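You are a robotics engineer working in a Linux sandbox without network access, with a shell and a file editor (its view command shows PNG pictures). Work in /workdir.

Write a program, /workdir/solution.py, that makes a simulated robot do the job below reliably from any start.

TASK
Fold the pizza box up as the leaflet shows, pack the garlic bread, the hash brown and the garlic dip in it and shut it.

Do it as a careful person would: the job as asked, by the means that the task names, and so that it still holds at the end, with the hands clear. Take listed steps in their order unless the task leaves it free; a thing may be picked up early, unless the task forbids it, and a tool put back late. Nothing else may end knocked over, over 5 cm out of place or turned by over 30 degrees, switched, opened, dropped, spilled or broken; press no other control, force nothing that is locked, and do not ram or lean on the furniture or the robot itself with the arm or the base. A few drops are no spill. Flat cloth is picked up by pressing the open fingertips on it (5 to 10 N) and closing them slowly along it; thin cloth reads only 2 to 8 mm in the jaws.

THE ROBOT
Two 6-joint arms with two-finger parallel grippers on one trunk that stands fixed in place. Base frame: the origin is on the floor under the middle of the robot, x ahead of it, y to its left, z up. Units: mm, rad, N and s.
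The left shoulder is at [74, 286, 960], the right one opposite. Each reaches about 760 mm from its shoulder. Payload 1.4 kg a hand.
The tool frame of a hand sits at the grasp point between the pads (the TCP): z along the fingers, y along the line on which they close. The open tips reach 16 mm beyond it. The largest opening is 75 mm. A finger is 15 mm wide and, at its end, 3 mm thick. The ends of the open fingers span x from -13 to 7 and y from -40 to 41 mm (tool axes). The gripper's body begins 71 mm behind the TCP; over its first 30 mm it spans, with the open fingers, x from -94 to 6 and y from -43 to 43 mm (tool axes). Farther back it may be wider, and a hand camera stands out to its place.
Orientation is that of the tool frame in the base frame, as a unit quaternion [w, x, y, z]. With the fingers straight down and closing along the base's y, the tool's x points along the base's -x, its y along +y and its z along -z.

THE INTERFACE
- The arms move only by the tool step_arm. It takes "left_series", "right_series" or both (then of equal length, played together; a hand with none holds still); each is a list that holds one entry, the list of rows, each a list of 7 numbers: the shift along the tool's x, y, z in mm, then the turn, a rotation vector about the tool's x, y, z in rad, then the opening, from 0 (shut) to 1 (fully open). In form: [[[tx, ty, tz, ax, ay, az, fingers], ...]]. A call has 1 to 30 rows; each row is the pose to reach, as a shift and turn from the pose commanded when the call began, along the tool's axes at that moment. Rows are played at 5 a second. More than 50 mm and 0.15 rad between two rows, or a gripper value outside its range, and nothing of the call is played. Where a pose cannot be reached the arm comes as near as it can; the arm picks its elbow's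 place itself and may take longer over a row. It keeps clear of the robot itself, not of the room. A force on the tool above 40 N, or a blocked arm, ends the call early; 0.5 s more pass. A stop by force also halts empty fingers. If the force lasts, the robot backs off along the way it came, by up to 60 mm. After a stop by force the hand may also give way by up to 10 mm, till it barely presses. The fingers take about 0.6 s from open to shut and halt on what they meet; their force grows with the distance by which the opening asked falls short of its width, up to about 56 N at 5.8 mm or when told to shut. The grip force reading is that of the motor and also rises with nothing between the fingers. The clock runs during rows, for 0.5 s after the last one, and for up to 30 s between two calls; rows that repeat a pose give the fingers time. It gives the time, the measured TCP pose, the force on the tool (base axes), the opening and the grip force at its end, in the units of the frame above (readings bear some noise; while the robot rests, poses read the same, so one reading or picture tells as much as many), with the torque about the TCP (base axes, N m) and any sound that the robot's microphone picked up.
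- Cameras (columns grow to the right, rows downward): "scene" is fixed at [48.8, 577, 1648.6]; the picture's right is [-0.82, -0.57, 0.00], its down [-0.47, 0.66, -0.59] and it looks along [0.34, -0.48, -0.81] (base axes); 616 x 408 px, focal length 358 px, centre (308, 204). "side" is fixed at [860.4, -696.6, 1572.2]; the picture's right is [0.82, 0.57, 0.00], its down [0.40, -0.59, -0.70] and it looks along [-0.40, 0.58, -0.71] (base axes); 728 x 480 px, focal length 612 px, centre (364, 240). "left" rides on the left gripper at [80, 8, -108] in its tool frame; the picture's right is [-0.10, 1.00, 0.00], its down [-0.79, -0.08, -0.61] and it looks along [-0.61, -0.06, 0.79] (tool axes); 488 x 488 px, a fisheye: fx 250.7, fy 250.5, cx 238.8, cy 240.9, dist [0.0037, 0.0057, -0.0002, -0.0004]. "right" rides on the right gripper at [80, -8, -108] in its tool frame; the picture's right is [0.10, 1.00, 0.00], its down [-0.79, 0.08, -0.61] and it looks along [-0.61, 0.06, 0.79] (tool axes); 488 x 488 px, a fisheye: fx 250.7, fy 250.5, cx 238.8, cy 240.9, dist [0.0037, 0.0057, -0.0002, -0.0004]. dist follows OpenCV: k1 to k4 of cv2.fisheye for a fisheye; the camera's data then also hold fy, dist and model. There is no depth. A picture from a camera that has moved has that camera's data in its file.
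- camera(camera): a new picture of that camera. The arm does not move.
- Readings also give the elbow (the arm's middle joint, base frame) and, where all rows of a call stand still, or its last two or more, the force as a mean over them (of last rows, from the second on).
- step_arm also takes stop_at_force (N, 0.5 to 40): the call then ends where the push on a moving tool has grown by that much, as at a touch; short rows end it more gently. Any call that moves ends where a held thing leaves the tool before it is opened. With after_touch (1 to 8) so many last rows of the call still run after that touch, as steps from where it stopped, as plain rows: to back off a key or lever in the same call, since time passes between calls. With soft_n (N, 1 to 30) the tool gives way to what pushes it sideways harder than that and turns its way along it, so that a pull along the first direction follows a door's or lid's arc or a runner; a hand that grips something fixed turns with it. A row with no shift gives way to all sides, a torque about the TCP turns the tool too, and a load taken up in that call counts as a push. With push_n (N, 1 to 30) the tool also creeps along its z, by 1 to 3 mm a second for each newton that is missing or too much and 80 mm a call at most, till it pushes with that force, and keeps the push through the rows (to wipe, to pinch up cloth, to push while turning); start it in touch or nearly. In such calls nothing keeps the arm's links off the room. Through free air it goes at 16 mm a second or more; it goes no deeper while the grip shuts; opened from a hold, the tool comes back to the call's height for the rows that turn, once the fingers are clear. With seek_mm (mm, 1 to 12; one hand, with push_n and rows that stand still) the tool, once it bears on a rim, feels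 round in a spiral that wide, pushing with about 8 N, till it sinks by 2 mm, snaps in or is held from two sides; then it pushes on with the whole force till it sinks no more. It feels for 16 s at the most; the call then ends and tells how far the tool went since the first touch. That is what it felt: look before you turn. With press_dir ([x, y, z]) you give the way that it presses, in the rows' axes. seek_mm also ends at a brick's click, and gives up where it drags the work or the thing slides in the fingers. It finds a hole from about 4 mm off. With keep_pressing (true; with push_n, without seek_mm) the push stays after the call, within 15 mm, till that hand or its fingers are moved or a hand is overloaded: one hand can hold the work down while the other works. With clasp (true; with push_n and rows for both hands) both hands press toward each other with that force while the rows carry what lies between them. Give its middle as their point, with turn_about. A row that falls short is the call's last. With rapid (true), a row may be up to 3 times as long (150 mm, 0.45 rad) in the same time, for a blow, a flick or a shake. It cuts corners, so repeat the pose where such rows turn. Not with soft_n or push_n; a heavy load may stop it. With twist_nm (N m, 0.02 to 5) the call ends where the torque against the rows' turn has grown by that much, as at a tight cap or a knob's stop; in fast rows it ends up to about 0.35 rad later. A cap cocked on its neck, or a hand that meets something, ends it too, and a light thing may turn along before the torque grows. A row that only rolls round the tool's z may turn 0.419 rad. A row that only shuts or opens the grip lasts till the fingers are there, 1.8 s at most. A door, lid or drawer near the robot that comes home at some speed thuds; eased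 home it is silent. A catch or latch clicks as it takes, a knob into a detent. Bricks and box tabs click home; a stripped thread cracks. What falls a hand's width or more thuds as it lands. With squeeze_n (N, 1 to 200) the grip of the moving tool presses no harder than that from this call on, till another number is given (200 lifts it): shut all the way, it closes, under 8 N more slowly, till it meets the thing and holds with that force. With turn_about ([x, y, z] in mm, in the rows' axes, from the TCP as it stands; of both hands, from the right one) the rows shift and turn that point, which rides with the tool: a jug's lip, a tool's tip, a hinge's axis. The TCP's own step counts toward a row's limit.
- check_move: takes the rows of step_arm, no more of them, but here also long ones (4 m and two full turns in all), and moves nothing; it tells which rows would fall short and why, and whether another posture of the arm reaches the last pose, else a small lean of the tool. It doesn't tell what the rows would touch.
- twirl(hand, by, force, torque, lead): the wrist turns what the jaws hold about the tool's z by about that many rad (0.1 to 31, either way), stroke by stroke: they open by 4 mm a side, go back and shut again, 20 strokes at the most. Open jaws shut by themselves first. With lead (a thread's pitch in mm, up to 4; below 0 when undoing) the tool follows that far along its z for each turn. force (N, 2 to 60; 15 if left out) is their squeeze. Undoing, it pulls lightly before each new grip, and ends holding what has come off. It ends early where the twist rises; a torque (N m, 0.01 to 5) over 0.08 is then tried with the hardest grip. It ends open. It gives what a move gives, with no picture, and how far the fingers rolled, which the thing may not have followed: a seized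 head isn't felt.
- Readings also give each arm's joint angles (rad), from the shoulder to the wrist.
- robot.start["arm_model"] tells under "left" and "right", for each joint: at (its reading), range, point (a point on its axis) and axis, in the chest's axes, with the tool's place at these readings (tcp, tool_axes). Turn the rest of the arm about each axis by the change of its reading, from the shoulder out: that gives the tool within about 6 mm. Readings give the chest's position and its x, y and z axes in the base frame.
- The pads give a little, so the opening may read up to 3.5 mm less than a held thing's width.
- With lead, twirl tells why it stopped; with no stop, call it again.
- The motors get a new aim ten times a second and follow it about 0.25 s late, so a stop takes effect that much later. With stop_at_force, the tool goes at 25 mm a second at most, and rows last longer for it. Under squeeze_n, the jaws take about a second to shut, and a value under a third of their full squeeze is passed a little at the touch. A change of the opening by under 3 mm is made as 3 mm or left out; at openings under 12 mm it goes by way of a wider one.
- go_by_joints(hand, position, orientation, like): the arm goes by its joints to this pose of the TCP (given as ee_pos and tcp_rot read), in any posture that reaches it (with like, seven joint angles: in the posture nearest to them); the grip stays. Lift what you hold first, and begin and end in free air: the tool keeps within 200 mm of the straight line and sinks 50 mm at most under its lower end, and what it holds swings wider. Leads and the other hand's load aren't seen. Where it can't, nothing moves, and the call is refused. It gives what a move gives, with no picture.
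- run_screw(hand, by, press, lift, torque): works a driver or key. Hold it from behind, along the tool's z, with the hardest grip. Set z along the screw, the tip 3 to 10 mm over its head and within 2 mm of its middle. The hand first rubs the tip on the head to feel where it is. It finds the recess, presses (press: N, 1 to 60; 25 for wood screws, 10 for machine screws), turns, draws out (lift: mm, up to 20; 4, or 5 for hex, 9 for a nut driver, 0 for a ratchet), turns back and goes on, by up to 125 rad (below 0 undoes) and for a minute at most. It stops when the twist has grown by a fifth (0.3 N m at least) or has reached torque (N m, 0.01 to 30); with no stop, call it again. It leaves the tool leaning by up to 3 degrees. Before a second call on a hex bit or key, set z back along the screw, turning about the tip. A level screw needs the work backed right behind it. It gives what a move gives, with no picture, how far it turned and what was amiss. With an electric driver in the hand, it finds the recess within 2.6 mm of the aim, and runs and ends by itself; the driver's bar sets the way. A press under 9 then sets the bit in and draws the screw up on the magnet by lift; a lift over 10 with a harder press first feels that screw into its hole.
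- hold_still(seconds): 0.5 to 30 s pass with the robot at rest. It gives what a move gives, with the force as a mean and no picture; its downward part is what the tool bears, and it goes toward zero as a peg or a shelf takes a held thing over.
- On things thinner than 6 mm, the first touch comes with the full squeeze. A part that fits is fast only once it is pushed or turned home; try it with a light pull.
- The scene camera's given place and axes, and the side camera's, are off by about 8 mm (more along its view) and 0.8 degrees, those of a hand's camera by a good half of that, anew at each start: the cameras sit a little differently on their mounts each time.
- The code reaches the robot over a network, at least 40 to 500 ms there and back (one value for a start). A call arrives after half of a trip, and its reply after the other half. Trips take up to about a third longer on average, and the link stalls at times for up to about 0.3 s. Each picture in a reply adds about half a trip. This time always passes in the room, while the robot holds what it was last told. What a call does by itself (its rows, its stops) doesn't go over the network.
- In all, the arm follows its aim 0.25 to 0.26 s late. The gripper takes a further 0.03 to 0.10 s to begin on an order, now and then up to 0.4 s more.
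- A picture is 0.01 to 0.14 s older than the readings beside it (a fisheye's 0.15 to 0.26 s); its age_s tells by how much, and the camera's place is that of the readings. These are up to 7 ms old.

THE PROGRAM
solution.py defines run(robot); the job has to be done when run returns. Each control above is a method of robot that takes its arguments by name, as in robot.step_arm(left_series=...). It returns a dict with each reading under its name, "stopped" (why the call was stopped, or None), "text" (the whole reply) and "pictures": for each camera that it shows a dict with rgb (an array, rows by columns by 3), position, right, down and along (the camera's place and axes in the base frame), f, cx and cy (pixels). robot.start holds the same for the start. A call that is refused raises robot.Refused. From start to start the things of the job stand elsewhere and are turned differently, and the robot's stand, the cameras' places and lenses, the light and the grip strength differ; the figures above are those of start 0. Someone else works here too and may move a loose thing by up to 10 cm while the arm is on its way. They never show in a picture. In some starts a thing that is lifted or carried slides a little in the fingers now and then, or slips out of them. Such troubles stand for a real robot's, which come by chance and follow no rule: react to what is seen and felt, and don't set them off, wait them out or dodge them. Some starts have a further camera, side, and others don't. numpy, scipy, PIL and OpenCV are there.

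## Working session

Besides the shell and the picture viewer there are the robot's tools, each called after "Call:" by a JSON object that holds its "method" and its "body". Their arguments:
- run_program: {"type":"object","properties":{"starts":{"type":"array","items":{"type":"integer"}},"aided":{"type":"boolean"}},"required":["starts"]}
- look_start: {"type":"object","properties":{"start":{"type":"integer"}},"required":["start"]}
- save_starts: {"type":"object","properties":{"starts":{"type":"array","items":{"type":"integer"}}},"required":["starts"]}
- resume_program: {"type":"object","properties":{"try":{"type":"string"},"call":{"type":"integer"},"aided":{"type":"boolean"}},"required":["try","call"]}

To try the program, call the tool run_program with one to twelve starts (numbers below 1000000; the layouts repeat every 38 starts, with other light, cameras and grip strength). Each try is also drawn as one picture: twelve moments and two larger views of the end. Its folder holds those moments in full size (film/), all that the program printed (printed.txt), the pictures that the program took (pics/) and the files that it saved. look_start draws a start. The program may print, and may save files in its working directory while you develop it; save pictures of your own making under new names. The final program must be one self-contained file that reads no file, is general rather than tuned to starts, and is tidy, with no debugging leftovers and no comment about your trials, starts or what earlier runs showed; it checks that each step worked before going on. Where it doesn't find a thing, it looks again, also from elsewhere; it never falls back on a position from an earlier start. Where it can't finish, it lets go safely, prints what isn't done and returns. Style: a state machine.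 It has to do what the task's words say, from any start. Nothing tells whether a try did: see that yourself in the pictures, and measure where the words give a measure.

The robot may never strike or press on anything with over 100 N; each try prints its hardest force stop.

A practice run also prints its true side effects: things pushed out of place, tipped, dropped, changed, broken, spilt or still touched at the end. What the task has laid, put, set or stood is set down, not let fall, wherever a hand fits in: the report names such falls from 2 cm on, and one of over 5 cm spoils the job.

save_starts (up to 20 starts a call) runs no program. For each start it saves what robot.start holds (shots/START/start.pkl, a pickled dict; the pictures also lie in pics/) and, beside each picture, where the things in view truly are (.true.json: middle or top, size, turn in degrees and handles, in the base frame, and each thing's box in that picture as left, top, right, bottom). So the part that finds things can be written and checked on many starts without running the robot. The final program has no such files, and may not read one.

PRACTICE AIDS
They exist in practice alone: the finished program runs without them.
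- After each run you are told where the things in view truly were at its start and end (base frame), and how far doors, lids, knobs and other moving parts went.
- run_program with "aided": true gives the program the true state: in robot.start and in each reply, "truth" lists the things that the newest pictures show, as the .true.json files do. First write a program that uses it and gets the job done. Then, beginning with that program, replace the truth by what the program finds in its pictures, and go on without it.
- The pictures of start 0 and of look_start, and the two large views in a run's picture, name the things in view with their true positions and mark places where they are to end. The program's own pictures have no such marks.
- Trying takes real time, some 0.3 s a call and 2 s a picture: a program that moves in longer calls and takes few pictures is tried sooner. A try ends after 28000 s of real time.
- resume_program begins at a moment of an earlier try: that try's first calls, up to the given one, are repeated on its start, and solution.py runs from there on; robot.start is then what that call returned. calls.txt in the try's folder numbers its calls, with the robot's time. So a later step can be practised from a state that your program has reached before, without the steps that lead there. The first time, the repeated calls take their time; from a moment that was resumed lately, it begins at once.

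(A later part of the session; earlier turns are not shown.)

```bash
cd /workdir && cat dev/x_new.py
```

```text
def ear_lift(B,name,flip,top=42):
    """stops of the stroke that lifts a flat ear"""
    J=Jaws(B,name,0,flip); J.corner=J.corner-4*SIGNS[name[-1]]*B[:3,0]
    L=(162.7 if 'front' in name else 158.3)-EAR_V
    return J,L
def do_ear_lift(b,spy,h,name,flip,top=42,squeeze=8,press=15):
    J,L=ear_lift(b.belief.box(),name,flip); travel(b,h,J.stop(0,10,75,60).tool); sync(b,spy,h); J,L=ear_lift(b.belief.box(),name,flip)
    inset=WIDEST-6-L; w=inset+L-1; st=J.stop
    b.trace(h,[st(-3.5,inset,w+7,9,opening=OPEN),st(-3.5,inset,w+7,5),st(-3.5,inset,w+7,0,2,rows=2),st(-3.5,inset,w,0,2,opening=w*JAW,rows=2),st(-3.5,inset,w,0,press,rows=2),st(-3.5,inset,w,0,press,opening=0,rows=3)],squeeze_n=squeeze)
    pass
    def between(r):
        a=math.asin(min(1,(inset*sind(r)+2)/L)); return inset*cosd(r)+L*math.cos(a)
    b.trace(h,[st(r,inset,between(r),0,press) for r in [0,4,8,*np.linspace(14,top,5)]]+[st(top,inset,between(top),0,press)],squeeze_n=squeeze)
    print(' bent %.0f'%spy.folds()[name],end='')
    b.trace(h,[st(top,inset,WIDEST,3,0,opening=OPEN,rows=2),st(top*.7,inset+5,WIDEST,12),st(0,inset+10,WIDEST,50)])
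    sync(b,spy,h); print(' ->',spy.show(name))
def edge_tool(B,name,ear,side,flip):
    sg=SIGNS[name[-1]]; way=-1 if 'front' in name else 1
    flat=at_tip([sg*126.5,way*(EAR_V+33*cosd(ear)),5.5],tool_axes(-Z,flip*Y))
    return B@panel_poses({'side'+name[-1]:side})['side'+name[-1]]@flat
def edge_stops(B,name,a,s,flip,top,via,end):
    up=np.linspace(s,top,1+math.ceil((top-s)/6))[1:]; st=[Stop(edge_tool(blend(B,via,(k+1)/len(up)),name,a,r,flip),push=-5*Z) for k,r in enumerate(up)]
    back=[Stop(edge_tool(blend(via,end,(k+1)/6),name,a,r,flip)) for k,r in enumerate(np.linspace(top,top*.59,7)[1:])]; T=back[-1].tool
    return st,back+[Stop(T),Stop(T,66),Stop(backed(T,20)),Stop(raised(backed(T,40),30))]
def do_edge_turn(b,spy,h,name,flip,top,via,end):
    side='side'+name[-1]; a=spy.folds()[name]; s=spy.folds()[side]
    T=lambda r:edge_tool(b.belief.box(),name,a,r,flip)
    travel(b,h,backed(T(s),60),66); sync(b,spy,h)
    b.trace(h,[Stop(backed(T(s),15)),Stop(T(s),rows=2),Stop(T(s),0)],squeeze_n=45)
    print(' edge w%.1f'%b.width(h),end='')
    st,back=edge_stops(b.belief.box(),name,a,s,flip,top,via,end)
    b.trace(h,st+st[-1:]*2); wait(b,5); print(' bent',spy.show(name,side),'w%.1f'%b.width(h),end='')
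    b.trace(h,back)
    sync(b,spy,h); print(' ->',spy.show(name,side))
def side_tool(B,side,angle,v,flip,s=14,lean=0):
    sg=SIGNS[side[-1]]; return pinch_tool(B,{side:angle},side,(sg*(SIDE_U+s),v),(-sg*cosd(lean),-sind(lean)),flip)
def wait(b,s): b.reply=b.robot.hold_still(seconds=s)
class Hold:
    """a panel pinched by its faces, its crease lying at `level`"""
    def __init__(s,b,h,axis,level=TABLE+CARD/2):
        s.b,s.h=b,h; T=s.T=b.tool(h); s.axis=unit(np.cross(Z,T[:3,1])); s.axis*=np.sign(s.axis@axis)
        up=unit(np.cross(s.axis,T[:3,1])); up*=np.sign(up[2]); tip=apply(T,TIP); s.depth=(tip[2]-level)/up[2]
        s.pivot=tip-up*s.depth; s.angle=math.degrees(math.atan2(up[2],up@np.cross(Z,s.axis)))
    def slid(s,way): s.T=pose(way)@s.T; s.pivot=s.pivot+way
    def tool(s,a): return about(s.pivot,turn(s.axis,a-s.angle))@s.T
    def arc(s,a0,a1,press=0): return [Stop(s.tool(a),push=-press*Z) for a in np.linspace(a0,a1,1+math.ceil(abs(a1-a0)/7.5))[1:]]
def entry_tool(B,side,now,first,v,flip,width=56,length=WALL):
    """the open hand, leaning to `first`, round a panel that stands at `now`: the outer fingertip just over the table"""
    T=side_tool(B,side,first,v,flip,0); out=B[:3,:3]@np.cross(Z,PANELS[side].axis); n=T[:3,1]*np.sign(T[:3,1]@out)
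    far=length*sind(first-now)+CARD/2+6; s=max(10,((far+2)*cosd(first)+2)/sind(first))
    return pose(n*(far-finger_offset(width))-s*T[:3,2])@T
def level(x,y,yaw): return pose([x,y,TABLE],turn(Z,yaw))
def turn_stops(tool,B,first,top,via,end,loose):
    def moved(A,C,k): return blend(A,C,min(1,k))@inverse(B)
    up=np.linspace(first,top,1+math.ceil((top-first)/7))[1:]; st=[Stop(moved(B,via,1.25*(k+1)/len(up))@tool(a),push=-2*Z) for k,a in enumerate(up)]
    down=np.linspace(top,loose,8)[1:]; back=[Stop(moved(via,end,(k+1)/7)@tool(a)) for k,a in enumerate(down)]
    return st,back+[Stop(back[-1].tool),Stop(back[-1].tool,56),Stop(backed(back[-1].tool,65))]
def do_side_turn(b,spy,h,side,v,flip,first,top,via,end,loose):
    now=spy.folds()[side]; T=lambda:entry_tool(b.belief.box(),side,now,first,v,flip); ears=['front ear'+side[-1],'back ear'+side[-1]]
    travel(b,h,backed(T(),55),56); sync(b,spy,h); B=b.belief.box()
    b.trace(h,[Stop(backed(T(),15)),Stop(T(),rows=2),Stop(T(),30,rows=2),Stop(T(),0)],squeeze_n=14); print(' w%.0f'%b.width(h),spy.show(side),end='')
    G=side_tool(B,side,first,v,flip,35); b.trace(h,[Stop(G,rows=3),Stop(G,rows=2)],squeeze_n=25); print(' w%.0f'%b.width(h),spy.show(side),end=''); b.trace(h,[Stop(G,rows=3)],squeeze_n=200)
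    H=Hold(b,h,B[:3,:3]@PANELS[side].axis)
    print(' pinch w%.1f a%.0f s%.0f'%(b.width(h),H.angle,H.depth),end='')
    st,back=turn_stops(H.tool,B,H.angle,top,via,end,loose)
    b.trace(h,st+st[-1:]*2); wait(b,12 if side=='side+' else 6); print(' bent',spy.show(side),end='')
    b.trace(h,back); b.belief.reset('box',[*end[:2,3],heading(end)],np.diag([100,100,4.]))
    sync(b,spy,h); print(' ->',spy.show(side,*ears))
def flatten_stops(B,name,along,flip,length,angles,press,inset=None):
    J=Jaws(B,name,along,flip); inset=length+9; out=[]
    for a in angles:
        face=lambda s:np.array([s*cosd(a)+1.5*sind(a)+inset,s*sind(a)-1.5*cosd(a)-1.5])
        o=face(length-12); roll=math.degrees(math.atan2(o[1],o[0]))*np.interp(a,[75,105],[0.1,1]); n=np.array([cosd(roll),sind(roll)])
        gap=min(WIDEST,max(o@n,face(length)@n)); out.append(J.stop(roll,inset,gap,0,press,opening=gap*JAW))
    return out
def lagged(stops):
    ws=[s.opening for s in stops]; last=Stop(stops[-1].tool,ws[-1],stops[-1].push,stops[-1].tip)
    for s,w in zip(stops[1:],ws): s.opening=w
    return stops+[last]
def do_flatten(b,spy,h,name,length=WALL,top=168,alongs=(0,),without=()):
    B=b.belief.box(); A=[75,85,92,99,106,114,122,130,138,146,154,161,top]
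    s,(f,al)=best(b,h,[(f,al) for f in(1,-1) for al in alongs],lambda f,al:[(o.tool,o.opening) for o in flatten_stops(B,name,al,f,length,[75,110,135,top],0)],[name,*without]); print('flatten',name,f,al,'%.0f'%s,end='')
    T=lambda:flatten_stops(b.belief.box(),name,al,f,length,[75],0)[0].tool
    travel(b,h,raised(T(),62),OPEN); sync(b,spy,h); B=b.belief.box(); st=lagged(flatten_stops(B,name,al,f,length,A,20))
    b.trace(h,[Stop(raised(T(),8),pace=30),Stop(T(),push=-8*Z)]+st[:1]+st+st[-1:]*9,squeeze_n=200); print(' flat',spy.show(name,*without),'w%.1f g%.0f'%(b.width(h),b.reply[h+'_gripper_force']),b.load(h)[:3],end='')
    st=lagged(flatten_stops(B,name,al,f,length,A[::-2],14))
    b.trace(h,st+[Stop(raised(T(),62))]); sync(b,spy,h); print(' ->',spy.show(name,*without))
def do_drag(b,spy,h,goal,spot=(0,0)):
    G=pose([*goal[:2],TABLE],turn(Z,goal[2]))
    for k in range(3):
        B=b.belief.box(); M=G@inverse(B); way=G[:3,3]-B[:3,3]
        if np.linalg.norm(way)<12 and abs(heading(M))<4: break
        at=apply(B,[*spot,CARD]); out=unit((at+way/2-b.chains[h].points[0])*[1,1,0]); T=at_tip(at,turn(Z,-heading(M)/2)@tool_axes(-Z,-out))
        travel(b,h,raised(T,50),OPEN); F=-10*Z+3.5*unit(way)*min(1,np.linalg.norm(way)/10)
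        b.trace(h,[Stop(raised(T,8)),Stop(T,push=-10*Z,rows=2),Stop(M@T,push=F,pace=20,rows=3),Stop(M@T,push=F,rows=2),Stop(M@T,push=-8*Z),Stop(raised(M@T,80))])
        sync(b,spy,h); print(' drag',spy.show('x'))
def best(b,h,options,poses,without):
    C=cloud(b,without); sc=[(rate(b,h,*zip(*poses(*o)),C),o) for o in options]
    if max(sc)[0]<3 and globals().get('WHY'): print('\n  why',max(sc)[1],[(round(b.chains[h].slack([t])[0]*100),round(clearance(t,w,C))) for t,w in poses(*max(sc)[1])])
    return max(sc)
def lift_ear(b,spy,h,end):
    name='front ear'+end
    for k in range(3):
        B=b.belief.box()
        if spy.folds()[name]>12: return
        def p1(f): J,L=ear_lift(B,name,f); return [(J.stop(r,10,70).tool,70) for r in(0,20,44)]
        s,(f,)=best(b,h,[(1,),(-1,)],p1,[name]); print(name,f,'%.0f'%s,end=''); do_ear_lift(b,spy,h,name,f)
def start_side(b,spy,h,end):
    side='side'+end; name='front ear'+end; B=b.belief.box()
    via,goal={'+':(level(385,300,0),level(330,300,0)),'-':(level(335,330,0),level(380,310,0))}[end]
    for top in range(64,40,-3):
        s,(f,)=best(b,h,[(1,),(-1,)],lambda f:[(edge_tool(B,name,20,0,f),44)]+[(o.tool,44) for o in sum(edge_stops(B,name,20,0,f,top,via,goal),[])],[name,side,'back ear'+end,'side+','side-','front ear+','front ear-'])
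        if s>3: break
    print('edge',f,top,'%.0f'%s,end=''); do_edge_turn(b,spy,h,name,f,top,via,goal); spy.mark('edge'+end)
def fold_side(b,spy,h,end):
    side='side'+end; name='front ear'+end; B=b.belief.box(); a=spy.folds()[side]
    if a<20: raise Failed('edge')
    via,goal,loose={'+':(level(415,330,0),level(420,300,0),100),'-':(level(360,300,0),level(380,255,-4),80)}[end]
    for first,top in sorted([(a+m,t) for m in(32,36,40,44,48) for t in((153,151,148) if end=='+' else (136,132))],key=lambda o:o[0]/4-o[1]):
        s,(f,)=best(b,h,[(1,),(-1,)],lambda f:[(backed(entry_tool(B,side,a,first,-70,f),55),56),(entry_tool(B,side,a,first,-70,f),56)]+[(o.tool,3) for o in sum(turn_stops(lambda r:side_tool(B,side,r,-70,f,36),B,first,top,via,goal,loose),[])],[side,name,'back ear'+end,'side+','front ear+','back ear+','side-','front ear-','back ear-'])
        if s>2: break
    print('turn',f,'%.0f'%first,top,'%.0f'%s,end=''); do_side_turn(b,spy,h,side,-70,f,first,top,via,goal,loose); spy.mark(side)
PARK={'left':pose([250,480,960],tool_axes(-Z,-X)),'right':pose([250,-400,960],tool_axes(-Z,-X))}
def park(b,h): travel(b,h,PARK[h])
def wall_tool(B,folds,side,v,flip,s=22):
    return side_tool(B,side,np.clip(folds[side],84,90),v,flip,s)
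def grab_wall(b,spy,h,side,v,goals=()):
    B=b.belief.box(); F=spy.folds()
    s,(f,)=best(b,h,[(1,),(-1,)],lambda f:[(wall_tool(G,F,side,v,f),30) for G in (B,*goals)]+[(backed(wall_tool(G,F,side,v,f),60),36) for G in (B,*goals)],[side]); print('grab',side,f,'%.0f'%s,end='')
    travel(b,h,backed(wall_tool(B,F,side,v,f),60),36); sync(b,spy,h); T=wall_tool(b.belief.box(),F,side,v,f)
    b.trace(h,[Stop(T,pace=25),Stop(T),Stop(T,0)],squeeze_n=30); print(' w%.1f'%b.width(h),end='')
    return inverse(b.belief.box())@T
def do_carry(b,spy,h,side,v,goal):
    G=pose([*goal[:2],TABLE],turn(Z,goal[2])); K=grab_wall(b,spy,h,side,v,[G]); B=b.belief.box()
    b.trace(h,[Stop(raised(B@K,4)),Stop(raised(G@K,4),pace=25),Stop(G@K,rows=2),Stop(G@K,36),Stop(backed(G@K,60))]); sync(b,spy,h); print(' carried',spy.show(side))
def calibrate_right(b,spy):
    h='right'; B=b.belief.box(); foot=b.chains[h].points[0]; b.belief.folds.update(spy.folds())
    for k,(p,roll,tilt,lean) in enumerate((((0,-190,150),0,25,0),((-40,-170,130),60,20,15),((-40,-170,130),-60,20,-15),((-30,-120,110),0,45,0))):
        p=apply(B,p); out=unit((p-foot)*[1,1,0]); R=tool_axes(turn(np.cross(out,Z),tilt)@turn(out,lean)@-Z,turn(Z,roll)@-out)
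        if b.chains[h].slack([at_tip(p,R)])[0]<0.02: print('skip',h,k); continue
        b.trace(h,[Stop(at_tip(p,R),swing=True),Stop(at_tip(p,R))])
        if k==0: b.belief.reset(h,*fit_mount(b.picture(h),b.mounts[h]))
        dev_look(b,h,say=False)
def front_tool(B,angle,u,flip,s): return pinch_tool(B,{'front':angle},'front',(u,FRONT_V-s),(0,1),flip)
def do_front_up(b,spy,top=84):
    K=grab_wall(b,spy,'left','side-',45); B=b.belief.box(); u=-45; e=18; h='right'
    L=lambda r:about(apply(B,[WING_EDGE_U,0,0]),turn(B[:3,1],r))@B
    s,(f,)=best(b,h,[(1,),(-1,)],lambda f:[(front_tool(L(17),e,u,f,38),60),(backed(front_tool(L(17),e,u,f,38),85),60)]+[(front_tool(B,a,u,f,38),10) for a in(40,60,top)]+[(backed(front_tool(B,50,u,f,38),90),36)],['front','top','inner','front ear-']); print(' front',f,'%.0f'%s)
    T=front_tool(L(17),e,u,f,38); E=pose(L(17)[:3,2]*-12)@T
    travel(b,h,raised(backed(E,80),40),66)
    b.trace('left',[Stop(L(r)@K) for r in(3,6,9,12,15,17,17)]); b.picture(h); print(' lifted',spy.show('front','side-'))
    b.trace(h,[Stop(backed(E,80)),Stop(backed(E,6),pace=20),Stop(backed(E,6))]); b.picture(h); print(' under',spy.show('front','top','inner'),b.load(h)[:3])
    b.trace(h,[Stop(blend(E,T,.5),45),Stop(T,22),Stop(T,12),Stop(T,0)],squeeze_n=200); print(' w%.1f'%b.width(h),spy.show('front','top','inner'),b.load(h)[:3])
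    b.trace('left',[Stop(L(17)@K,36),Stop(backed(L(17)@K,60)),Stop(pose([0,80,40])@backed(L(17)@K,60))])
    st=[Stop(front_tool(L(r),a,u,f,38)) for r,a in((14,22),(10,27),(6,32),(3,37),(0,42))]+[Stop(front_tool(B,a,u,f,38),push=-3*Z) for a in np.linspace(42,top,7)[1:]]
    b.trace(h,st+st[-1:]*15); print(' bent',spy.show(),b.load(h))
    rest=KEEPS_HELD*top; G=front_tool(B,rest,u,f,38)
    b.trace(h,[Stop(front_tool(B,a,u,f,38)) for a in np.linspace(top,rest,6)[1:]]+[Stop(G,36),Stop(backed(G,90))]); sync(b,spy,h); print(' ->',spy.show())
def inner_tool(B,front,bend,flip,u=0): return pinch_tool(B,{'front':front,'top':bend},'top',(u,TOP_V-1.5),(0,1),flip)
def do_hook(b,spy,h='right',low=14,top=96,u=-45,goal=(362,185,-14)):
    B=b.belief.box(); F=spy.folds(); f0=F['front']; G=level(*goal); tool=lambda B,fr,a,f:inner_tool(B,fr,a,f,u)
    s,(f,)=best(b,h,[(1,),(-1,)],lambda f:[(backed(tool(B,f0,0,f),60),30),(tool(G,low,60,f),3),(tool(G,low,top,f),3),(backed(tool(G,26,54,f),60),30)],['front','top','inner','front ear+','front ear-']); print('hook',f,'%.0f'%s,end='')
    travel(b,h,backed(tool(B,f0,0,f),62),30); sync(b,spy,h); B=b.belief.box(); T=tool(B,f0,0,f)
    b.trace(h,[Stop(T,pace=25),Stop(T,rows=2),Stop(T,0,rows=2)],squeeze_n=25); print(' w%.1f'%b.width(h),spy.show('front','top','inner'))
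    st=[Stop(tool(blend(B,G,k),f0+(low-f0)*min(1,1.3*k),top*k,f),push=-2*Z) for k in np.linspace(0,1,14)[1:]]
    b.trace(h,st+st[-1:]*2); wait(b,5); print(' bent',spy.show('front','top','inner'),'w%.1f'%b.width(h),b.load(h))
    rest=.55*top; st=[Stop(tool(G,np.interp(a,[rest,top],[(f0+low)/2,low]),a,f)) for a in np.linspace(top,rest,7)[1:]]; T=st[-1].tool
    b.trace(h,st+[Stop(T,30),Stop(backed(T,65))]); b.belief.reset('box',goal,np.diag([100,100,4.])); sync(b,spy,h); print(' ->',spy.show('front','top','inner'))
def do_pin(b,spy,h,spot,press=22,lean=25):
    B=b.belief.box(); opts=[(tool_axes(turn(B[:3,0],-lean)@-Z,turn(Z,a)@B[:3,1]),) for a in(0,180,90,-90)]
    s,(R,)=best(b,h,opts[:2],lambda R:[(at_tip(apply(B,[*spot,CARD+3]),R),OPEN)],['back','lid']); print('pin %.0f'%s,end='')
    T=at_tip(apply(B,[*spot,CARD]),R); travel(b,h,raised(T,60),OPEN)
    b.trace(h,[Stop(raised(T,10)),Stop(T,rows=2),Stop(T,push=-press*Z,rows=3)]); print(b.load(h)[:3]); return T
def straddle(B,flip,u,lean,v,z,w,push=0,down=0,**k):
    R=tool_axes(B[:3,:3]@[0,sind(lean),-cosd(lean)],flip*B[:3,0]); tip=TIP-np.sign(R[:,1]@B[:3,1])*Y*finger_offset(w)
    return Stop(at_tip(apply(B,[u,v,z]),R,tip),w,push=push*B[:3,1]-down*Z,tip=tip,**k)
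< truncated lines 177-191 >
...ront','top','inner','side+','front ear+'),'w%.1f'%b.width(h),b.load(h)[:3])
    first=lambda f:roller(b.belief.box(),f,u,50,f0,t0,0,28,58,0).tool
    s,(f,)=best(b,h,[(1,),(-1,)],lambda f:[(backed(first(f),40),58),(first(f),58),(roller(B,f,u,0,90,90,90,33,10,0).tool,10),(raised(roller(B,f,u,0,90,90,90,33,10,0).tool,50),40)],['front','top','inner','front ear+','front ear-']); print('roll',f,'%.0f'%s)
    travel(b,h,backed(first(f),40),58); sync(b,spy,h); B=b.belief.box(); R=lambda *a,**k:roller(B,f,u,*a,**k)
    b.trace(h,[Stop(first(f),pace=25)]+[R(50-10*k,f0+(90-f0)*k,t0+(88-t0)*k**2,0,28+5*k,58-5*k,1+3*k) for k in np.linspace(0,1,9)[1:]]+[R(40,90,88,0,33,53,4)],gripping=False,squeeze_n=200); b.picture(h); say('up')
    b.trace(h,[R(l,90,90,a,33,w,p) for l,a,w,p in((34,8,48,8),(28,17,44,11),(22,27,39,11),(16,37,35,10),(10,47,30,9),(5,57,25,8),(0,65,20,7),(0,65,20,7))],gripping=False); b.picture(h); say('down')
    T=R(0,90,90,90,33,9.4,0).tool
    b.trace(h,[Stop(T,14,push=-3*Z),Stop(T,0,push=-3*Z,rows=5)],gripping=False); b.picture(h); say('shut'); spy.mark('shut')
    b.trace(h,[Stop(T,24,rows=2)],gripping=False); say('open')
    W=pose(25*B[:3,1])@T; b.trace(h,[Stop(W,OPEN,rows=2),Stop(raised(W,55))],gripping=False); b.trace('left',[Stop(P,rows=2),Stop(P,36),Stop(backed(P,70))]); sync(b,spy,h); say('->')
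def ear(b,spy,name,peak=150,h='left',press=8):
    sg=SIGNS[name[-1]]; way=-1 if 'front' in name else 1; side='side'+name[-1]; now=spy.folds()[name]; s0=spy.folds()[side]
    s0=np.clip(s0,84,92)
    def tool(a,f,B,s=88): return pinch_tool(B,{side:s,name:a},name,(sg*128,way*(EAR_V+45)),(-sg,0),f)
    true=now; now=max(now,8)
    def entry(f,B): return at_tip(apply(tool(true,f,B,spy.folds()[side]),TIP),tool(now,f,B,s0)[:3,:3])
    C=cloud(b,[name,side]); B=b.belief.box()
    def score(c): return rate(b,h,[backed(entry(c[0],B),60),entry(c[0],B)]+[tool(a,c[0],B) for a in np.linspace(now,c[1],6)],[40,40]+[5]*6,C)
    for top in (peak,peak-6,peak-12,132,120,100):
        c=max([(f,top) for f in(1,-1)],key=score)
        if score(c)>3: break
    print(name,c,'%.0f'%score(c),end=''); f=c[0]
    travel(b,h,backed(entry(f,B),60),40); sync(b,spy); B=b.belief.box(); mid=apply(B,[sg*SIDE_U,-way*10,0])
    def pressed(a,**k): T=tool(a,f,B); return Stop(T,push=-press*Z,tip=apply(inverse(T),mid),**k)
    b.trace(h,[Stop(entry(f,B),pace=25),Stop(entry(f,B)),Stop(tool(now,f,B,s0),rows=2),Stop(tool(now,f,B,s0),0),pressed(now,rows=2)],squeeze_n=200); pass
    st=[pressed(a) for a in np.linspace(now,top,1+math.ceil((top-now)/7.8))[1:]]
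    b.trace(h,st+st[-1:]); wait(b,8 if 'front' in name else 4); print(' bent %.0f'%spy.folds()[name],end='')
    rest=KEEPS_HELD*top
    b.trace(h,[pressed(a) for a in np.linspace(top,rest,1+math.ceil((top-rest)/7.8))[1:]]+[Stop(tool(rest,f,B,s0)),Stop(tool(rest,f,B,s0),35),Stop(backed(tool(rest,f,B,s0),60))])
    sync(b,spy); print(' ->',spy.show(name,side))
import itertools
def front_grip(u,lean,flip,depth=28): return at_tip([u,-103.2,51-depth],tool_axes([sind(lean),0,-cosd(lean)],flip*X))
def tipped(B,a): return B@about([0,BACK_V,1.5],turn(X,-a))
FRONT_PARTS=['front','top','inner','front ear+','front ear-']
def do_tip(b,spy,h='left'):
    B=b.belief.box(); x=B[0,3]
    path=lambda G,K,top,n=9:[tipped(blend(B,G,k),top*k)@K for k in np.linspace(0,1,n)]
    for top in (92,88,84,80,72):
        s,(u,lean,y,w)=best(b,h,list(itertools.product((0,50),(0,12,25),(-30,20),(0,8,15))),lambda u,lean,y,w:[(t,10) for t in [backed(B@front_grip(u,lean,-1),60)]+path(level(x+30,y,w),front_grip(u,lean,-1),top,5)],list(PANELS))
        if s>10: break
    print('tip',top,u,lean,y,w,'%.0f'%s,end=''); K=front_grip(u,lean,-1); G=level(x+30,y,w)
    travel(b,h,backed(B@K,60),36); sync(b,spy,h); B=b.belief.box()
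    b.trace(h,[Stop(B@K,pace=25),Stop(B@K),Stop(B@K,0)],squeeze_n=200); print(' w%.1f'%b.width(h),end='')
    st=[Stop(t) for t in path(G,K,top,15)[1:]]
    b.trace(h,st+st[-1:]*2); wait(b,5); print(' bent',spy.show('back','lid','top'),b.load(h)); b.picture('scene')
    b.trace(h,st[-2::-1]+[Stop(B@K,rows=2),Stop(B@K,36),Stop(backed(B@K,60))]); sync(b,spy,h); print(' ->',spy.show())
def wing_tool(B,name,back,a,lam,v,flip,r=27):
    sg=SIGNS[name[-1]]; return pinch_tool(B,{'back':back,'lid':LID[0],name:a},name,(sg*(WING_U+r),v),(-sg*sind(lam),-cosd(lam)),flip)
def flap_tool(B,back,a,lam,u,flip,r=27): return pinch_tool(B,{'back':back,'flap':a},'flap',(u,FLAP_V+r),(cosd(lam),-sind(lam)),flip)
def swung(A,C,x_mid,tilt=20,last=20,n=16,first=0):
    """box poses on a turn from A to C, each (x, y, yaw), nearest to the robot half way"""
    A,C=np.array(A,float),np.array(C,float); P=[A+(C-A)*k for k in np.linspace(0,1,n)]
    return [placed(p[0]+(min(x_mid,p[0])-p[0])*max(0,-sind(p[2])),p[1],p[2],min(tilt,first+7*k,last+7*(n-1-k))) for k,p in enumerate(P)]
def do_spin(b,spy,goal,x_mid=330,h='left'):
    B=b.belief.box(); A=b.belief.part('box').copy(); F=spy.folds(); K=lambda v,f:side_tool(np.eye(4),'side-',90,v,f,14)
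    s,(v,f)=best(b,h,list(itertools.product((-40,-20,0,20),(1,-1))),lambda v,f:[(backed(B@K(v,f),60),36)]+[(G@K(v,f),3) for G in swung(A,goal,x_mid)],list(PANELS)); print('spin',v,f,'%.0f'%s,end=''); K=K(v,f)
    travel(b,h,backed(B@K,60),36); sync(b,spy,h); B=b.belief.box(); A=b.belief.part('box').copy()
    b.trace(h,[Stop(B@K,pace=25),Stop(B@K),Stop(B@K,0)],squeeze_n=200); print(' w%.1f'%b.width(h),end='')
    b.trace(h,[Stop(G@K) for G in swung(A,goal,x_mid)[1:]]+[Stop(placed(*goal,20)@K,push=-1*Z,rows=3)]); b.belief.reset('box',goal,np.diag([25,25,4.])); b.belief.tilt=20; b.grip=K; print(' ->',spy.show('back','side-'),b.load(h))
LID=[0]
def do_wing(b,spy,name,top=157,h='right'):
    B=b.belief.box(); F=spy.folds(); LID[0]=F['lid']; b0=F['back']; f=-SIGNS[name[-1]]
    def tools(B,lam,a0,b1,n=8): return [wing_tool(B,name,b0+(b1-b0)*min(1,1.5*k),a0+(top-a0)*k,lam,331,f) for k in np.linspace(0,1,n)]
    s,(lam,a0,b1)=best(b,h,list(itertools.product((10,),(0,),(b0,b0+8))),lambda lam,a0,b1:[(t,5) for t in [backed(tools(B,lam,a0,b1)[0],45)]+tools(B,lam,a0,b1)],['lid','flap','wing+','wing-','back']); print(name,lam,a0,'%.0f %.0f'%(b1,s),end='')
    E=lambda:at_tip(apply(wing_tool(b.belief.box(),name,b0,F[name],lam,331,f),TIP),tools(b.belief.box(),lam,a0,b1)[0][:3,:3])
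    travel(b,h,backed(E(),75),50); sync(b,spy,h); F=spy.folds(); b1+=F['back']-b0; b0=F['back']; LID[0]=F['lid']; B=b.belief.box(); T=tools(B,lam,a0,b1,22)
    b.trace(h,[Stop(E(),pace=25),Stop(E()),Stop(T[0],20),Stop(T[0],0,rows=2)],squeeze_n=200); print(' w%.1f'%b.width(h),spy.show(name,'back','flap'),end='')
    b.trace(h,[Stop(t) for t in T[1:]+T[-1:]*2]); wait(b,10); print(' bent',spy.show(name,'back','lid','flap','side-'),'w%.1f'%b.width(h),b.load(h)); b.picture('scene'); b.picture(h)
    T=[wing_tool(B,name,b1+(b0-b1)*k,top+(.6*top-top)*k,lam,331,f) for k in np.linspace(0,1,9)[1:]]
    b.trace(h,[Stop(t) for t in T+T[-1:]]+[Stop(T[-1],24),Stop(backed(T[-1],80))]); sync(b,spy,h); print(' ->',spy.show(name,'back','lid','flap','side-'))
FOOD={'garlic bread':(104,49,21),'hash brown':(76,48,18),'garlic dip':(53,53,28)}
def food_cloud(name,at):
    L,W,H=FOOD[name]; a=np.radians(np.arange(0,360,15)); p=2 if name=='garlic dip' else 3
    ring=np.c_[L/2*np.sign(np.cos(a))*abs(np.cos(a))**(2/p),W/2*np.sign(np.sin(a))*abs(np.sin(a))**(2/p)]
    return apply(at,np.vstack([np.c_[ring*k,np.full(len(ring),z)] for k,z in((1,H/3),(1,H),(.5,H))]))
def food_grip(tilt,cant,shift):
    """tool in the frame of the food (origin under its middle, x its length): the jaws close along y"""
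    R=turn(X,cant)@turn(Y,-tilt)@tool_axes(-Z,-X); low=4+4*abs(sind(tilt))+25*abs(sind(cant))
    return at_tip([shift+(0.5*(14-low)*math.tan(math.radians(tilt))),0,low],R)
def food_options(name):
    round_=name=='garlic dip'
    for tilt,cant,shift,spin in itertools.product((0,12,22,30,38),(0,-9,9),(0,-18) if name=='garlic bread' else (0,),range(0,360,20) if round_ else [m+k for m in(0,-14,14,-27,27) for k in(0,180)]):
        mis=0 if round_ else abs((spin+90)%180-90)
        yield abs(tilt-20)/10+abs(cant)/2+abs(shift)/6+mis/3,spin,food_grip(tilt,cant,shift)
def do_unspin(b,spy,goal,x_mid=330,h='left'):
    A=b.belief.part('box').copy(); A[2]=A[2]%360-360; K=b.grip; G=level(*goal)
    b.trace(h,[Stop(P@K) for P in swung(A,goal,x_mid,20,0,first=20)[1:]]+[Stop(G@K,rows=2),Stop(G@K,36),Stop(backed(G@K,60))]); b.belief.tilt=0; b.belief.reset('box',goal,np.diag([25,25,4.])); sync(b,spy,h); print('unspin',spy.show('back','lid','wing+','wing-'))
def do_flap(b,spy,top=132,h='left'):
    B=b.belief.box(); F=spy.folds(); b0=F['back']; l0=F['lid']
    def tool(B,back,a,lam,u,f,r=16): return pinch_tool(B,{'back':back,'lid':l0,'flap':a},'flap',(u,FLAP_V+r),(cosd(lam),-sind(lam)),f)
    def tools(B,lam,u,f,a0,b1,n=7): return [tool(B,b0+(b1-b0)*k,a0+(top-a0)*k,lam,u,f) for k in np.linspace(0,1,n)]
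    for b1 in (b0,b0-8,b0-16,b0-24):
        s,(lam,u,f,a0)=best(b,h,list(itertools.product((90,70,50),(-40,0),(1,-1),(0,20))),lambda lam,u,f,a0:[(t,5) for t in [backed(tools(B,lam,u,f,a0,b1)[0],60)]+tools(B,lam,u,f,a0,b1)],['lid','flap','wing+','wing-','back'])
        if s>8: break
    print('flap',lam,u,f,a0,'%.0f %.0f'%(b1,s),end='')
    E=lambda:at_tip(apply(tool(b.belief.box(),b0,0,lam,u,f),TIP),tools(b.belief.box(),lam,u,f,a0,b1)[0][:3,:3])
    travel(b,h,backed(E(),60),56); sync(b,spy,h); B=b.belief.box(); T=tools(B,lam,u,f,a0,b1,19)
    b.trace(h,[Stop(E(),pace=25),Stop(E()),Stop(T[0],20),Stop(T[0],0,rows=2)],squeeze_n=200); print(' w%.1f'%b.width(h),spy.show('flap','back'),end='')
    b.trace(h,[Stop(t) for t in T[1:]+T[-1:]*2]); wait(b,6); print(' bent',spy.show('flap','back','lid','wing+','wing-'),'w%.1f'%b.width(h),b.load(h)); b.picture('scene')
    T=[tool(B,b1+(b0-b1)*k,top+(.59*top-top)*k,lam,u,f) for k in np.linspace(0,1,8)[1:]]
    b.trace(h,[Stop(t) for t in T+T[-1:]]+[Stop(T[-1],40),Stop(backed(T[-1],55))]); sync(b,spy,h); print(' ->',spy.show('flap','back','lid','wing+','wing-'))
SLOT={'garlic bread':(42,5),'hash brown':(-42,42),'garlic dip':(-42,-40)}
def do_food(b,spy,name,h='right'):
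    def at(k): t=spy.truth[k]; return pose([*t['centre'][:2],t['foot_top_z'][0]],turn(Z,t['yaw']))
    B=b.belief.box(); ch=b.chains[h]; C=np.vstack([TRUNK,box_cloud(B,b.belief.folds)]+[food_cloud(j,at(j)) for j in FOOD if j!=name]); W=FOOD[name][1]
    def plan():
        for cost,spin,K in sorted(food_options(name),key=lambda o:o[0]):
            P=at(name)@pose(axes=turn(Z,spin))@K
            if ch.slack(np.array([P,raised(P,70)])).min()<.1 or clearance(P,70,C)<4: continue
            for w in (90,75,105,60) if name!='garlic dip' else (90,70,110,50,30):
                Q=B@pose([*SLOT[name],3],turn(Z,w))@K
                if ch.slack(np.array([Q,raised(Q,65)])).min()>.1 and clearance(Q,W+12,C)>3: return P,Q
        raise Failed('no grip')
    P,Q=plan(); travel(b,h,raised(P,60),OPEN); b.picture(h)
    b.trace(h,[Stop(P,pace=20),Stop(P),Stop(P,W+12),Stop(P,0)],squeeze_n=5); print(name,'w%.1f g%.1f'%(b.width(h),b.reply[h+'_gripper_force']),end='')
    b.trace(h,[Stop(raised(P,60),pace=20),Stop(raised(Q,67),pace=30,swing=True),Stop(raised(Q,67))]); b.picture(h); print(' w%.1f'%b.width(h),spy.truth[name]['centre'],end='')
    b.trace(h,[Stop(raised(Q,2),pace=20),Stop(raised(Q,2)),Stop(raised(Q,2),W+12,rows=2),Stop(raised(Q,65),pace=25)]); sync(b,spy,h); t=spy.truth[name]; print(' ->',apply(inverse(b.belief.box()),t['centre']),t['tilt'],spy.show('back'))
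def pusher(B,back,lid,L,e,lean,roll,u=-35,force=2.0):
    P=B@panel_poses({'back':back,'lid':lid})['lid']; along=turn(B[:3,1],-lean)@(B[:3,:3]@[0,-cosd(e),-sind(e)]); R=tool_axes(along,turn(along,roll)@-B[:3,0])
    a=max(0,e-back-lid+9); rest=FLAP_V-LID_V-L+1.5
    return Stop(at_tip(apply(P,[u,LID_V+L+rest*(1-cosd(a)),-2.5-rest*sind(a)]),R),0,push=force*P[:3,2])
def push_path(b0,l0):
    P=[(b0+(88-b0)*k,l0+(14-l0)*k,182,68-20*k) for k in np.linspace(0,1,7)]+[(90,l,L,e) for l,L,e in((18,172,48),(26,160,50),(35,150,52))]
    return P,[(90,l,L,e) for l,L,e in((44,138,54),(53,128,56),(62,118,58),(71,110,60))]
def funnel(B,flip,tilt,w,down,u=0,v=-104,lift=0,**k):
    R=tool_axes(B[:3,:3]@[0,sind(tilt),-cosd(tilt)],flip*B[:3,0]); tip=TIP-np.sign(R[:,1]@B[:3,1])*Y*(finger_offset(w)+1.5)
    return Stop(at_tip(apply(B,[u,v,51+lift]),R,tip),w,push=-down*Z,tip=tip,**k)
def do_shut(b,spy):
    B=b.belief.box(); F=spy.folds(); say=lambda n:print(' '+n,spy.show('back','lid','flap','wing+','wing-'),b.load('left')[:3],b.load('right')[:3])
    s,(u,lean,f)=best(b,'right',list(itertools.product((0,-40),(0,15,25),(1,-1))),lambda u,lean,f:[(B@front_grip(u,lean,f),10),(backed(B@front_grip(u,lean,f),55),36),(funnel(B,f,32,0,0).tool,0),(funnel(B,f,21,8,0).tool,8)],FRONT_PARTS); print('hold',u,lean,f,'%.0f'%s)
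    K=front_grip(u,lean,f); travel(b,'right',backed(B@K,55),36); sync(b,spy,'right'); B=b.belief.box()
    b.trace('right',[Stop(B@K,pace=25),Stop(B@K),Stop(B@K,0),Stop(B@K,push=-8*Z,rows=3)],squeeze_n=200)
    A,D=push_path(F['back'],F['lid'])
    s,(ll,roll)=best(b,'left',list(itertools.product((0,12,24),(0,180))),lambda ll,roll:[(pose(25*B[:3,1])@pusher(B,*A[0],ll,roll).tool,0)]+[(pusher(B,*p,ll,roll).tool,0) for p in A[::2]+D[::3]],list(PANELS)); print('push',ll,roll,'%.0f'%s)
    S=lambda *p,**k:pusher(B,*p,ll,roll,**k); T=S(*A[0]).tool; out=B[:3,:3]@[0,25,0]
    travel(b,'left',pose(out)@T,0); b.picture('left'); spy.mark('ready')
    b.trace('left',[S(*p) for p in A[:7]+A[6:7]],gripping=False); b.picture('left'); say('up')
    b.trace('left',[S(*p) for p in A[7:]+A[-1:]],gripping=False); b.picture('scene'); say('A')
    b.trace('right',[Stop(B@K,rows=2),Stop(B@K,36),Stop(backed(B@K,45)),funnel(B,f,32,0,0,lift=15),funnel(B,f,32,0,0,lift=15)],gripping=False); sync(b,spy,'right'); B=b.belief.box()
    b.trace('right',[funnel(B,f,32,0,0,rows=2),funnel(B,f,32,0,14,rows=3)],gripping=False); say('anchor'); print(apply(inverse(B)@b.tool('right'),TIP)); spy.mark('anchor')
    finish(b,spy,B,S,D,f,say)
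def finish(b,spy,B,S,D,f,say):
    b.trace('left',[S(*p) for p in D+D[-1:]*2],gripping=False); b.picture('right'); say('D'); spy.mark('D')
    b.trace('right',[funnel(B,f,26,0,14),funnel(B,f,21,0,14),funnel(B,f,21,8,14,rows=3)],gripping=False); b.picture('right'); say('funnel')
    b.trace('left',[S(90,l,106,60,force=3) for l in (74,77,80,82,82,82)],gripping=False); b.picture('right'); say('in'); spy.mark('in')
    b.trace('right',[funnel(B,f,21,8,0,rows=2),funnel(B,f,21,8,0,v=-125,lift=12),funnel(B,f,21,8,0,v=-170,lift=70)],gripping=False); b.picture('right'); say('away')
    b.trace('left',[S(90,86,106,60,force=4),S(90,90,106,60,force=5),S(90,90,106,60,force=10),S(90,90,106,60,force=10)],gripping=False); wait(b,6); b.picture('right'); say('home')
    T=S(90,90,106,60).tool; b.trace('left',[Stop(raised(T,25),rows=2),Stop(raised(T,90))],gripping=False); wait(b,3); b.picture('right'); b.picture('scene'); say('free')
```

```bash
cd /workdir && sed -n 175,193p dev/x_new.py; for f in e28 e30 e32 e33 e34 e35; do echo "--- $f"; cat dev/$f.py; done; cat dev/calls.py dev/mont.py; ls runs | tail -8
```

```text
    R=tool_axes(B[:3,:3]@[0,sind(lean),-cosd(lean)],flip*B[:3,0]); tip=TIP-np.sign(R[:,1]@B[:3,1])*Y*finger_offset(w)
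    return Stop(at_tip(apply(B,[u,v,z]),R,tip),w,push=push*B[:3,1]-down*Z,tip=tip,**k)
def across_wall(B,flip,u,v,z,gap,down=0,**k):
    """vertical hand, the inner fingertip's pad at (v, z), the other pad `gap` farther out"""
    R=tool_axes(-Z,flip*B[:3,0]); tip=TIP+np.sign(R[:,1]@B[:3,1])*Y*gap/2
    return Stop(at_tip(apply(B,[u,v,z]),R,tip),gap*JAW,push=-down*Z,tip=tip,**k)
def hold_side(b,spy,h='left',side='side-',v=72,lean=20,press=8):
    B=b.belief.box(); a=spy.folds()[side]; T=lambda r,f:side_tool(b.belief.box(),side,r,f[1],f[0],24,f[2])
    s,(f,)=best(b,h,[((f,v,l),) for f in(1,-1) for v in(72,55) for l in(20,0)],lambda f:[(T(a,f),30),(T(91,f),3),(backed(T(a,f),60),36)],[side]); print('hold',f,'%.0f'%s,end='')
    travel(b,h,backed(T(a,f),60),36); sync(b,spy,h); mid=apply(B,[-SIDE_U,20,0]); P=T(91,f)
    b.trace(h,[Stop(T(a,f),pace=25),Stop(T(a,f)),Stop(T(a,f),0),Stop(P,rows=3),Stop(P,push=-press*Z,rows=3)],squeeze_n=200); print(' w%.1f'%b.width(h),spy.show('side-','side+'),b.load(h)); return P
def roller(B,flip,u,lean,front,top,inner,along,w,force,**k):
    """the upper fingertip on the outside of the inner wall, `along` mm from its crease"""
    P=B@panel_poses({'front':front,'top':top,'inner':inner})['inner']; R=tool_axes(B[:3,:3]@[0,sind(lean),-cosd(lean)],flip*B[:3,0]); tip=TIP+np.sign(R[:,1]@B[:3,1])*Y*finger_offset(w)
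    return Stop(at_tip(apply(P,[u,INNER_V-along,0]),R,tip),w,push=force*P[:3,2],tip=tip,**k)
def do_roll(b,spy,h='right',u=-15):
    P=hold_side(b,spy); spy.mark('held'); B=b.belief.box(); F=spy.folds(); f0=F['front']; t0=F['top']+F['inner']; say=lambda n:print(' '+n,spy.show('front','top','inner','side+','front ear+'),'w%.1f'%b.width(h),b.load(h)[:3])
    first=lambda f:roller(b.belief.box(),f,u,50,f0,t0,0,28,58,0).tool
    s,(f,)=best(b,h,[(1,),(-1,)],lambda f:[(backed(first(f),40),58),(first(f),58),(roller(B,f,u,0,90,90,90,33,10,0).tool,10),(raised(roller(B,f,u,0,90,90,90,33,10,0).tool,50),40)],['front','top','inner','front ear+','front ear-']); print('roll',f,'%.0f'%s)
--- e28
def experiment(b,spy):
    dev_calibrate(b,spy,['left']); spy.mark('cal')
    do_drag(b,spy,'left',(400,330,0)); spy.mark('drag')
    for e in '-+': lift_ear(b,spy,'left',e)
    for e in '-+': start_side(b,spy,'left',e)
    fold_side(b,spy,'left','+')
    fold_side(b,spy,'left','-')
    for e in('front ear+','front ear-','back ear+','back ear-'): ear(b,spy,e,150 if 'front' in e else 140)
    spy.mark('ears')
    park(b,'left'); calibrate_right(b,spy); park(b,'right'); spy.mark('calr')
    do_carry(b,spy,"left","side-",0,(385,245,-8))
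    do_front_up(b,spy); park(b,'right'); spy.mark('front')
    do_hook(b,spy); spy.mark('hook')
    do_carry(b,spy,"left","side-",0,(380,162,-5)); spy.mark("carry")
    do_roll(b,spy); spy.mark('roll')
--- e30
def experiment(b,spy,h='right',u=-15):
    P=b.tool('left'); B=b.belief.box(); F=spy.folds(); f0=F['front']; t0=F['top']+F['inner']; say=lambda n:print(' '+n,spy.show('front','top','inner','side+','front ear+'),'w%.1f'%b.width(h),b.load(h)[:3])
    first=lambda f:roller(b.belief.box(),f,u,50,f0,t0,0,28,58,0).tool
    s,(f,)=best(b,h,[(1,),(-1,)],lambda f:[(backed(first(f),40),58),(first(f),58),(roller(B,f,u,0,90,90,90,33,10,0).tool,10),(raised(roller(B,f,u,0,90,90,90,33,10,0).tool,50),40)],['front','top','inner','front ear+','front ear-']); print('roll',f,'%.0f'%s)
    travel(b,h,backed(first(f),40),58); sync(b,spy,h); B=b.belief.box(); R=lambda *a,**k:roller(B,f,u,*a,**k)
    b.trace(h,[Stop(first(f),pace=25)]+[R(50-10*k,f0+(90-f0)*k,t0+(88-t0)*k**2,0,28+5*k,58-5*k,1+3*k) for k in np.linspace(0,1,9)[1:]]+[R(40,90,88,0,33,53,4)],gripping=False,squeeze_n=200); b.picture(h); say('up')
    b.trace(h,[R(l,90,90,a,s,w,p) for l,a,s,w,p in((34,8,33,48,8),(28,17,34,44,11),(22,27,35,40,11),(16,37,37,37,10),(10,47,39,33,9),(5,57,41,29,8),(0,65,43,25,7),(0,65,43,25,7))],gripping=False); b.picture(h); say('down'); spy.mark('down')
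    T=R(0,90,90,90,41,9.4,0).tool
    b.trace(h,[Stop(T,16),Stop(T,0,rows=5)],gripping=False); b.picture(h); say('shut'); spy.mark('shut')
    b.trace(h,[Stop(T,24,rows=2)],gripping=False); b.picture(h); say('open')
    W=pose(25*B[:3,1])@T; b.trace(h,[Stop(W,OPEN,rows=2),Stop(raised(W,55))],gripping=False); sync(b,spy,h); say('->')
--- e32
def experiment(b,spy,h='right',u=-15):
    def say(n): F=spy.folds(); print(' '+n,'%.1f %.1f %.1f'%(F['front'],F['top'],F['inner']),'w%.1f g%.0f'%(b.width(h),b.reply[h+'_gripper_force']),b.load(h)[:3],'z%.1f'%(apply(b.tool(h),TIP)[2]-TABLE))
    C=b.commands[h]; say('0'); B=b.belief.box()
    b.play(h,[C]*3+[raised(C,-k) for k in (2,4,6,6)],[0]*7,gripping=False,squeeze_n=7); b.picture(h); say('slid')
    b.play(h,[raised(C,-4)]*2+[raised(C,25),raised(C,60)],[24]*4,gripping=False,squeeze_n=7); b.picture(h); say('open')
    tool=lambda f:at_tip(apply(b.belief.box(),[0,-101,53]),tool_axes(-Z,f*B[:3,1]))
    T=tool(-1); travel(b,h,raised(T,30),OPEN)
    for p in (3,12,22):
        b.trace(h,[Stop(T,push=-p*Z,rows=3,pace=15)]); say('p%d'%p)
    b.trace(h,[Stop(raised(T,40))]); sync(b,spy,h); say('->')
--- e33
def experiment(b,spy):
    park(b,'right'); P=b.tool('left'); b.trace('left',[Stop(P),Stop(P,36),Stop(backed(P,70))])
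    do_tip(b,spy); spy.mark('tip')
    do_spin(b,spy,(385,220,-208)); spy.mark('spin')
    do_wing(b,spy,'wing-'); spy.mark('wing-')
    do_wing(b,spy,'wing+'); spy.mark('wing+')
--- e34
def experiment(b,spy):
    do_spin(b,spy,(400,215,-213)); spy.mark('spin')
    do_wing(b,spy,'wing-'); spy.mark('wing-')
    do_wing(b,spy,'wing+'); spy.mark('wing+')
--- e35
def experiment(b,spy):
    g=(415,215,-197); b.trace('left',[Stop(placed(*g,20)@b.grip,push=-Z,rows=4),Stop(placed(*g,20)@b.grip,push=-Z)]); b.belief.reset('box',g,np.diag([25,25,4.]))
    do_wing(b,spy,'wing+'); park(b,'right'); spy.mark('wing+')
    do_unspin(b,spy,(365,145,-15)); spy.mark('unspin')
    do_flap(b,spy); park(b,'left'); spy.mark('flap')
    for k in FOOD: do_food(b,spy,k)
    spy.mark('food')
    do_shut(b,spy)
import sys
exec(open('/workdir/dev/lib.py').read())
D=pickle.load(open(glob.glob(f'/workdir/runs/{sys.argv[1]}*/log.pkl')[0],'rb')); a,z=int(sys.argv[2]),int(sys.argv[3]); h=sys.argv[4] if len(sys.argv)>4 else 'left'; names=sys.argv[5:]
snap=pickle.loads(D['snaps'][min([k for k in D['snaps'] if k>=z] or [max(D['snaps'])])])
ch={k:Chain(D['model'][k],np.array([0,0,960.])) for k in HANDS}; bel=Belief(ch); vars(bel).update(snap['belief']); NT={v:'pizza box '+k for k,v in TN.items()}
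f=lambda v:','.join('%.0f'%x for x in v)
for e in D['log']:
    if a<=e['n']<=z and e['name']!='camera' and (h+'_series' in e['kw'] or e['name']!='step_arm'):
        r=e['reply']; ang=np.array(r[h+'_joint angles'])[JOINTS]; ld=np.r_[r[h+'_force'],r[h+'_moment']]
        T=bel.truly(h,ang,ld)@read_pose(r,h); t=e.get('true',{}).get('pizza box'); B=pose([*t['centre'][:2],740],turn(Z,t['yaw'])) if t else bel.box(); T=inverse(B)@T; w=r[h+'_gripper_width']
        print(e['n'],f(apply(T,TIP+Y*finger_offset(w))),'/',f(apply(T,TIP-Y*finger_offset(w))),'z',f(np.degrees(np.arcsin(T[:2,2]))),'w%.0f g%.0f'%(w,r[h+'_gripper_force']),'F',f(ld[:3]@B[:3,:3]),'box',t and f([*t['centre'][:2],t['yaw']]),f([e['true'][NT[n]]['now'] for n in names]),'STOP'*bool(r['stopped']))
import sys,glob
from PIL import Image, ImageDraw
def mont(files,out,cols=3,scale=1.0,gain=1.0,crop=None):
    ims=[Image.open(f).convert('RGB') for f in files]
    if crop: ims=[i.crop(crop) for i in ims]
    if gain!=1: ims=[i.point(lambda v:int(255*(v/255)**(1/gain))) for i in ims]
    ims=[i.resize((int(i.width*scale),int(i.height*scale)),Image.LANCZOS) for i in ims]
    w=max(i.width for i in ims);h=max(i.height for i in ims)
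    M=Image.new('RGB',(w*min(cols,len(ims)),h*((len(ims)+cols-1)//cols)))
    for k,(i,f) in enumerate(zip(ims,files)):
        ImageDraw.Draw(i).text((3,3),f.split('/')[-1],fill='red'); M.paste(i,((k%cols)*w,(k//cols)*h))
    M.save(out)
if __name__=='__main__':
    import argparse
    a=argparse.ArgumentParser(); a.add_argument('files',nargs='+'); a.add_argument('-o',default='view/a.png'); a.add_argument('-c',type=int,default=3); a.add_argument('-s',type=float,default=1); a.add_argument('-g',type=float,default=1); a.add_argument('--crop',type=int,nargs=4)
    a=a.parse_args(); mont(a.files,a.o,a.c,a.s,a.g,a.crop)
052_start35
053_start35
054_start35
055_start35
056_start35
057_start35
058_start35
059_start35
```

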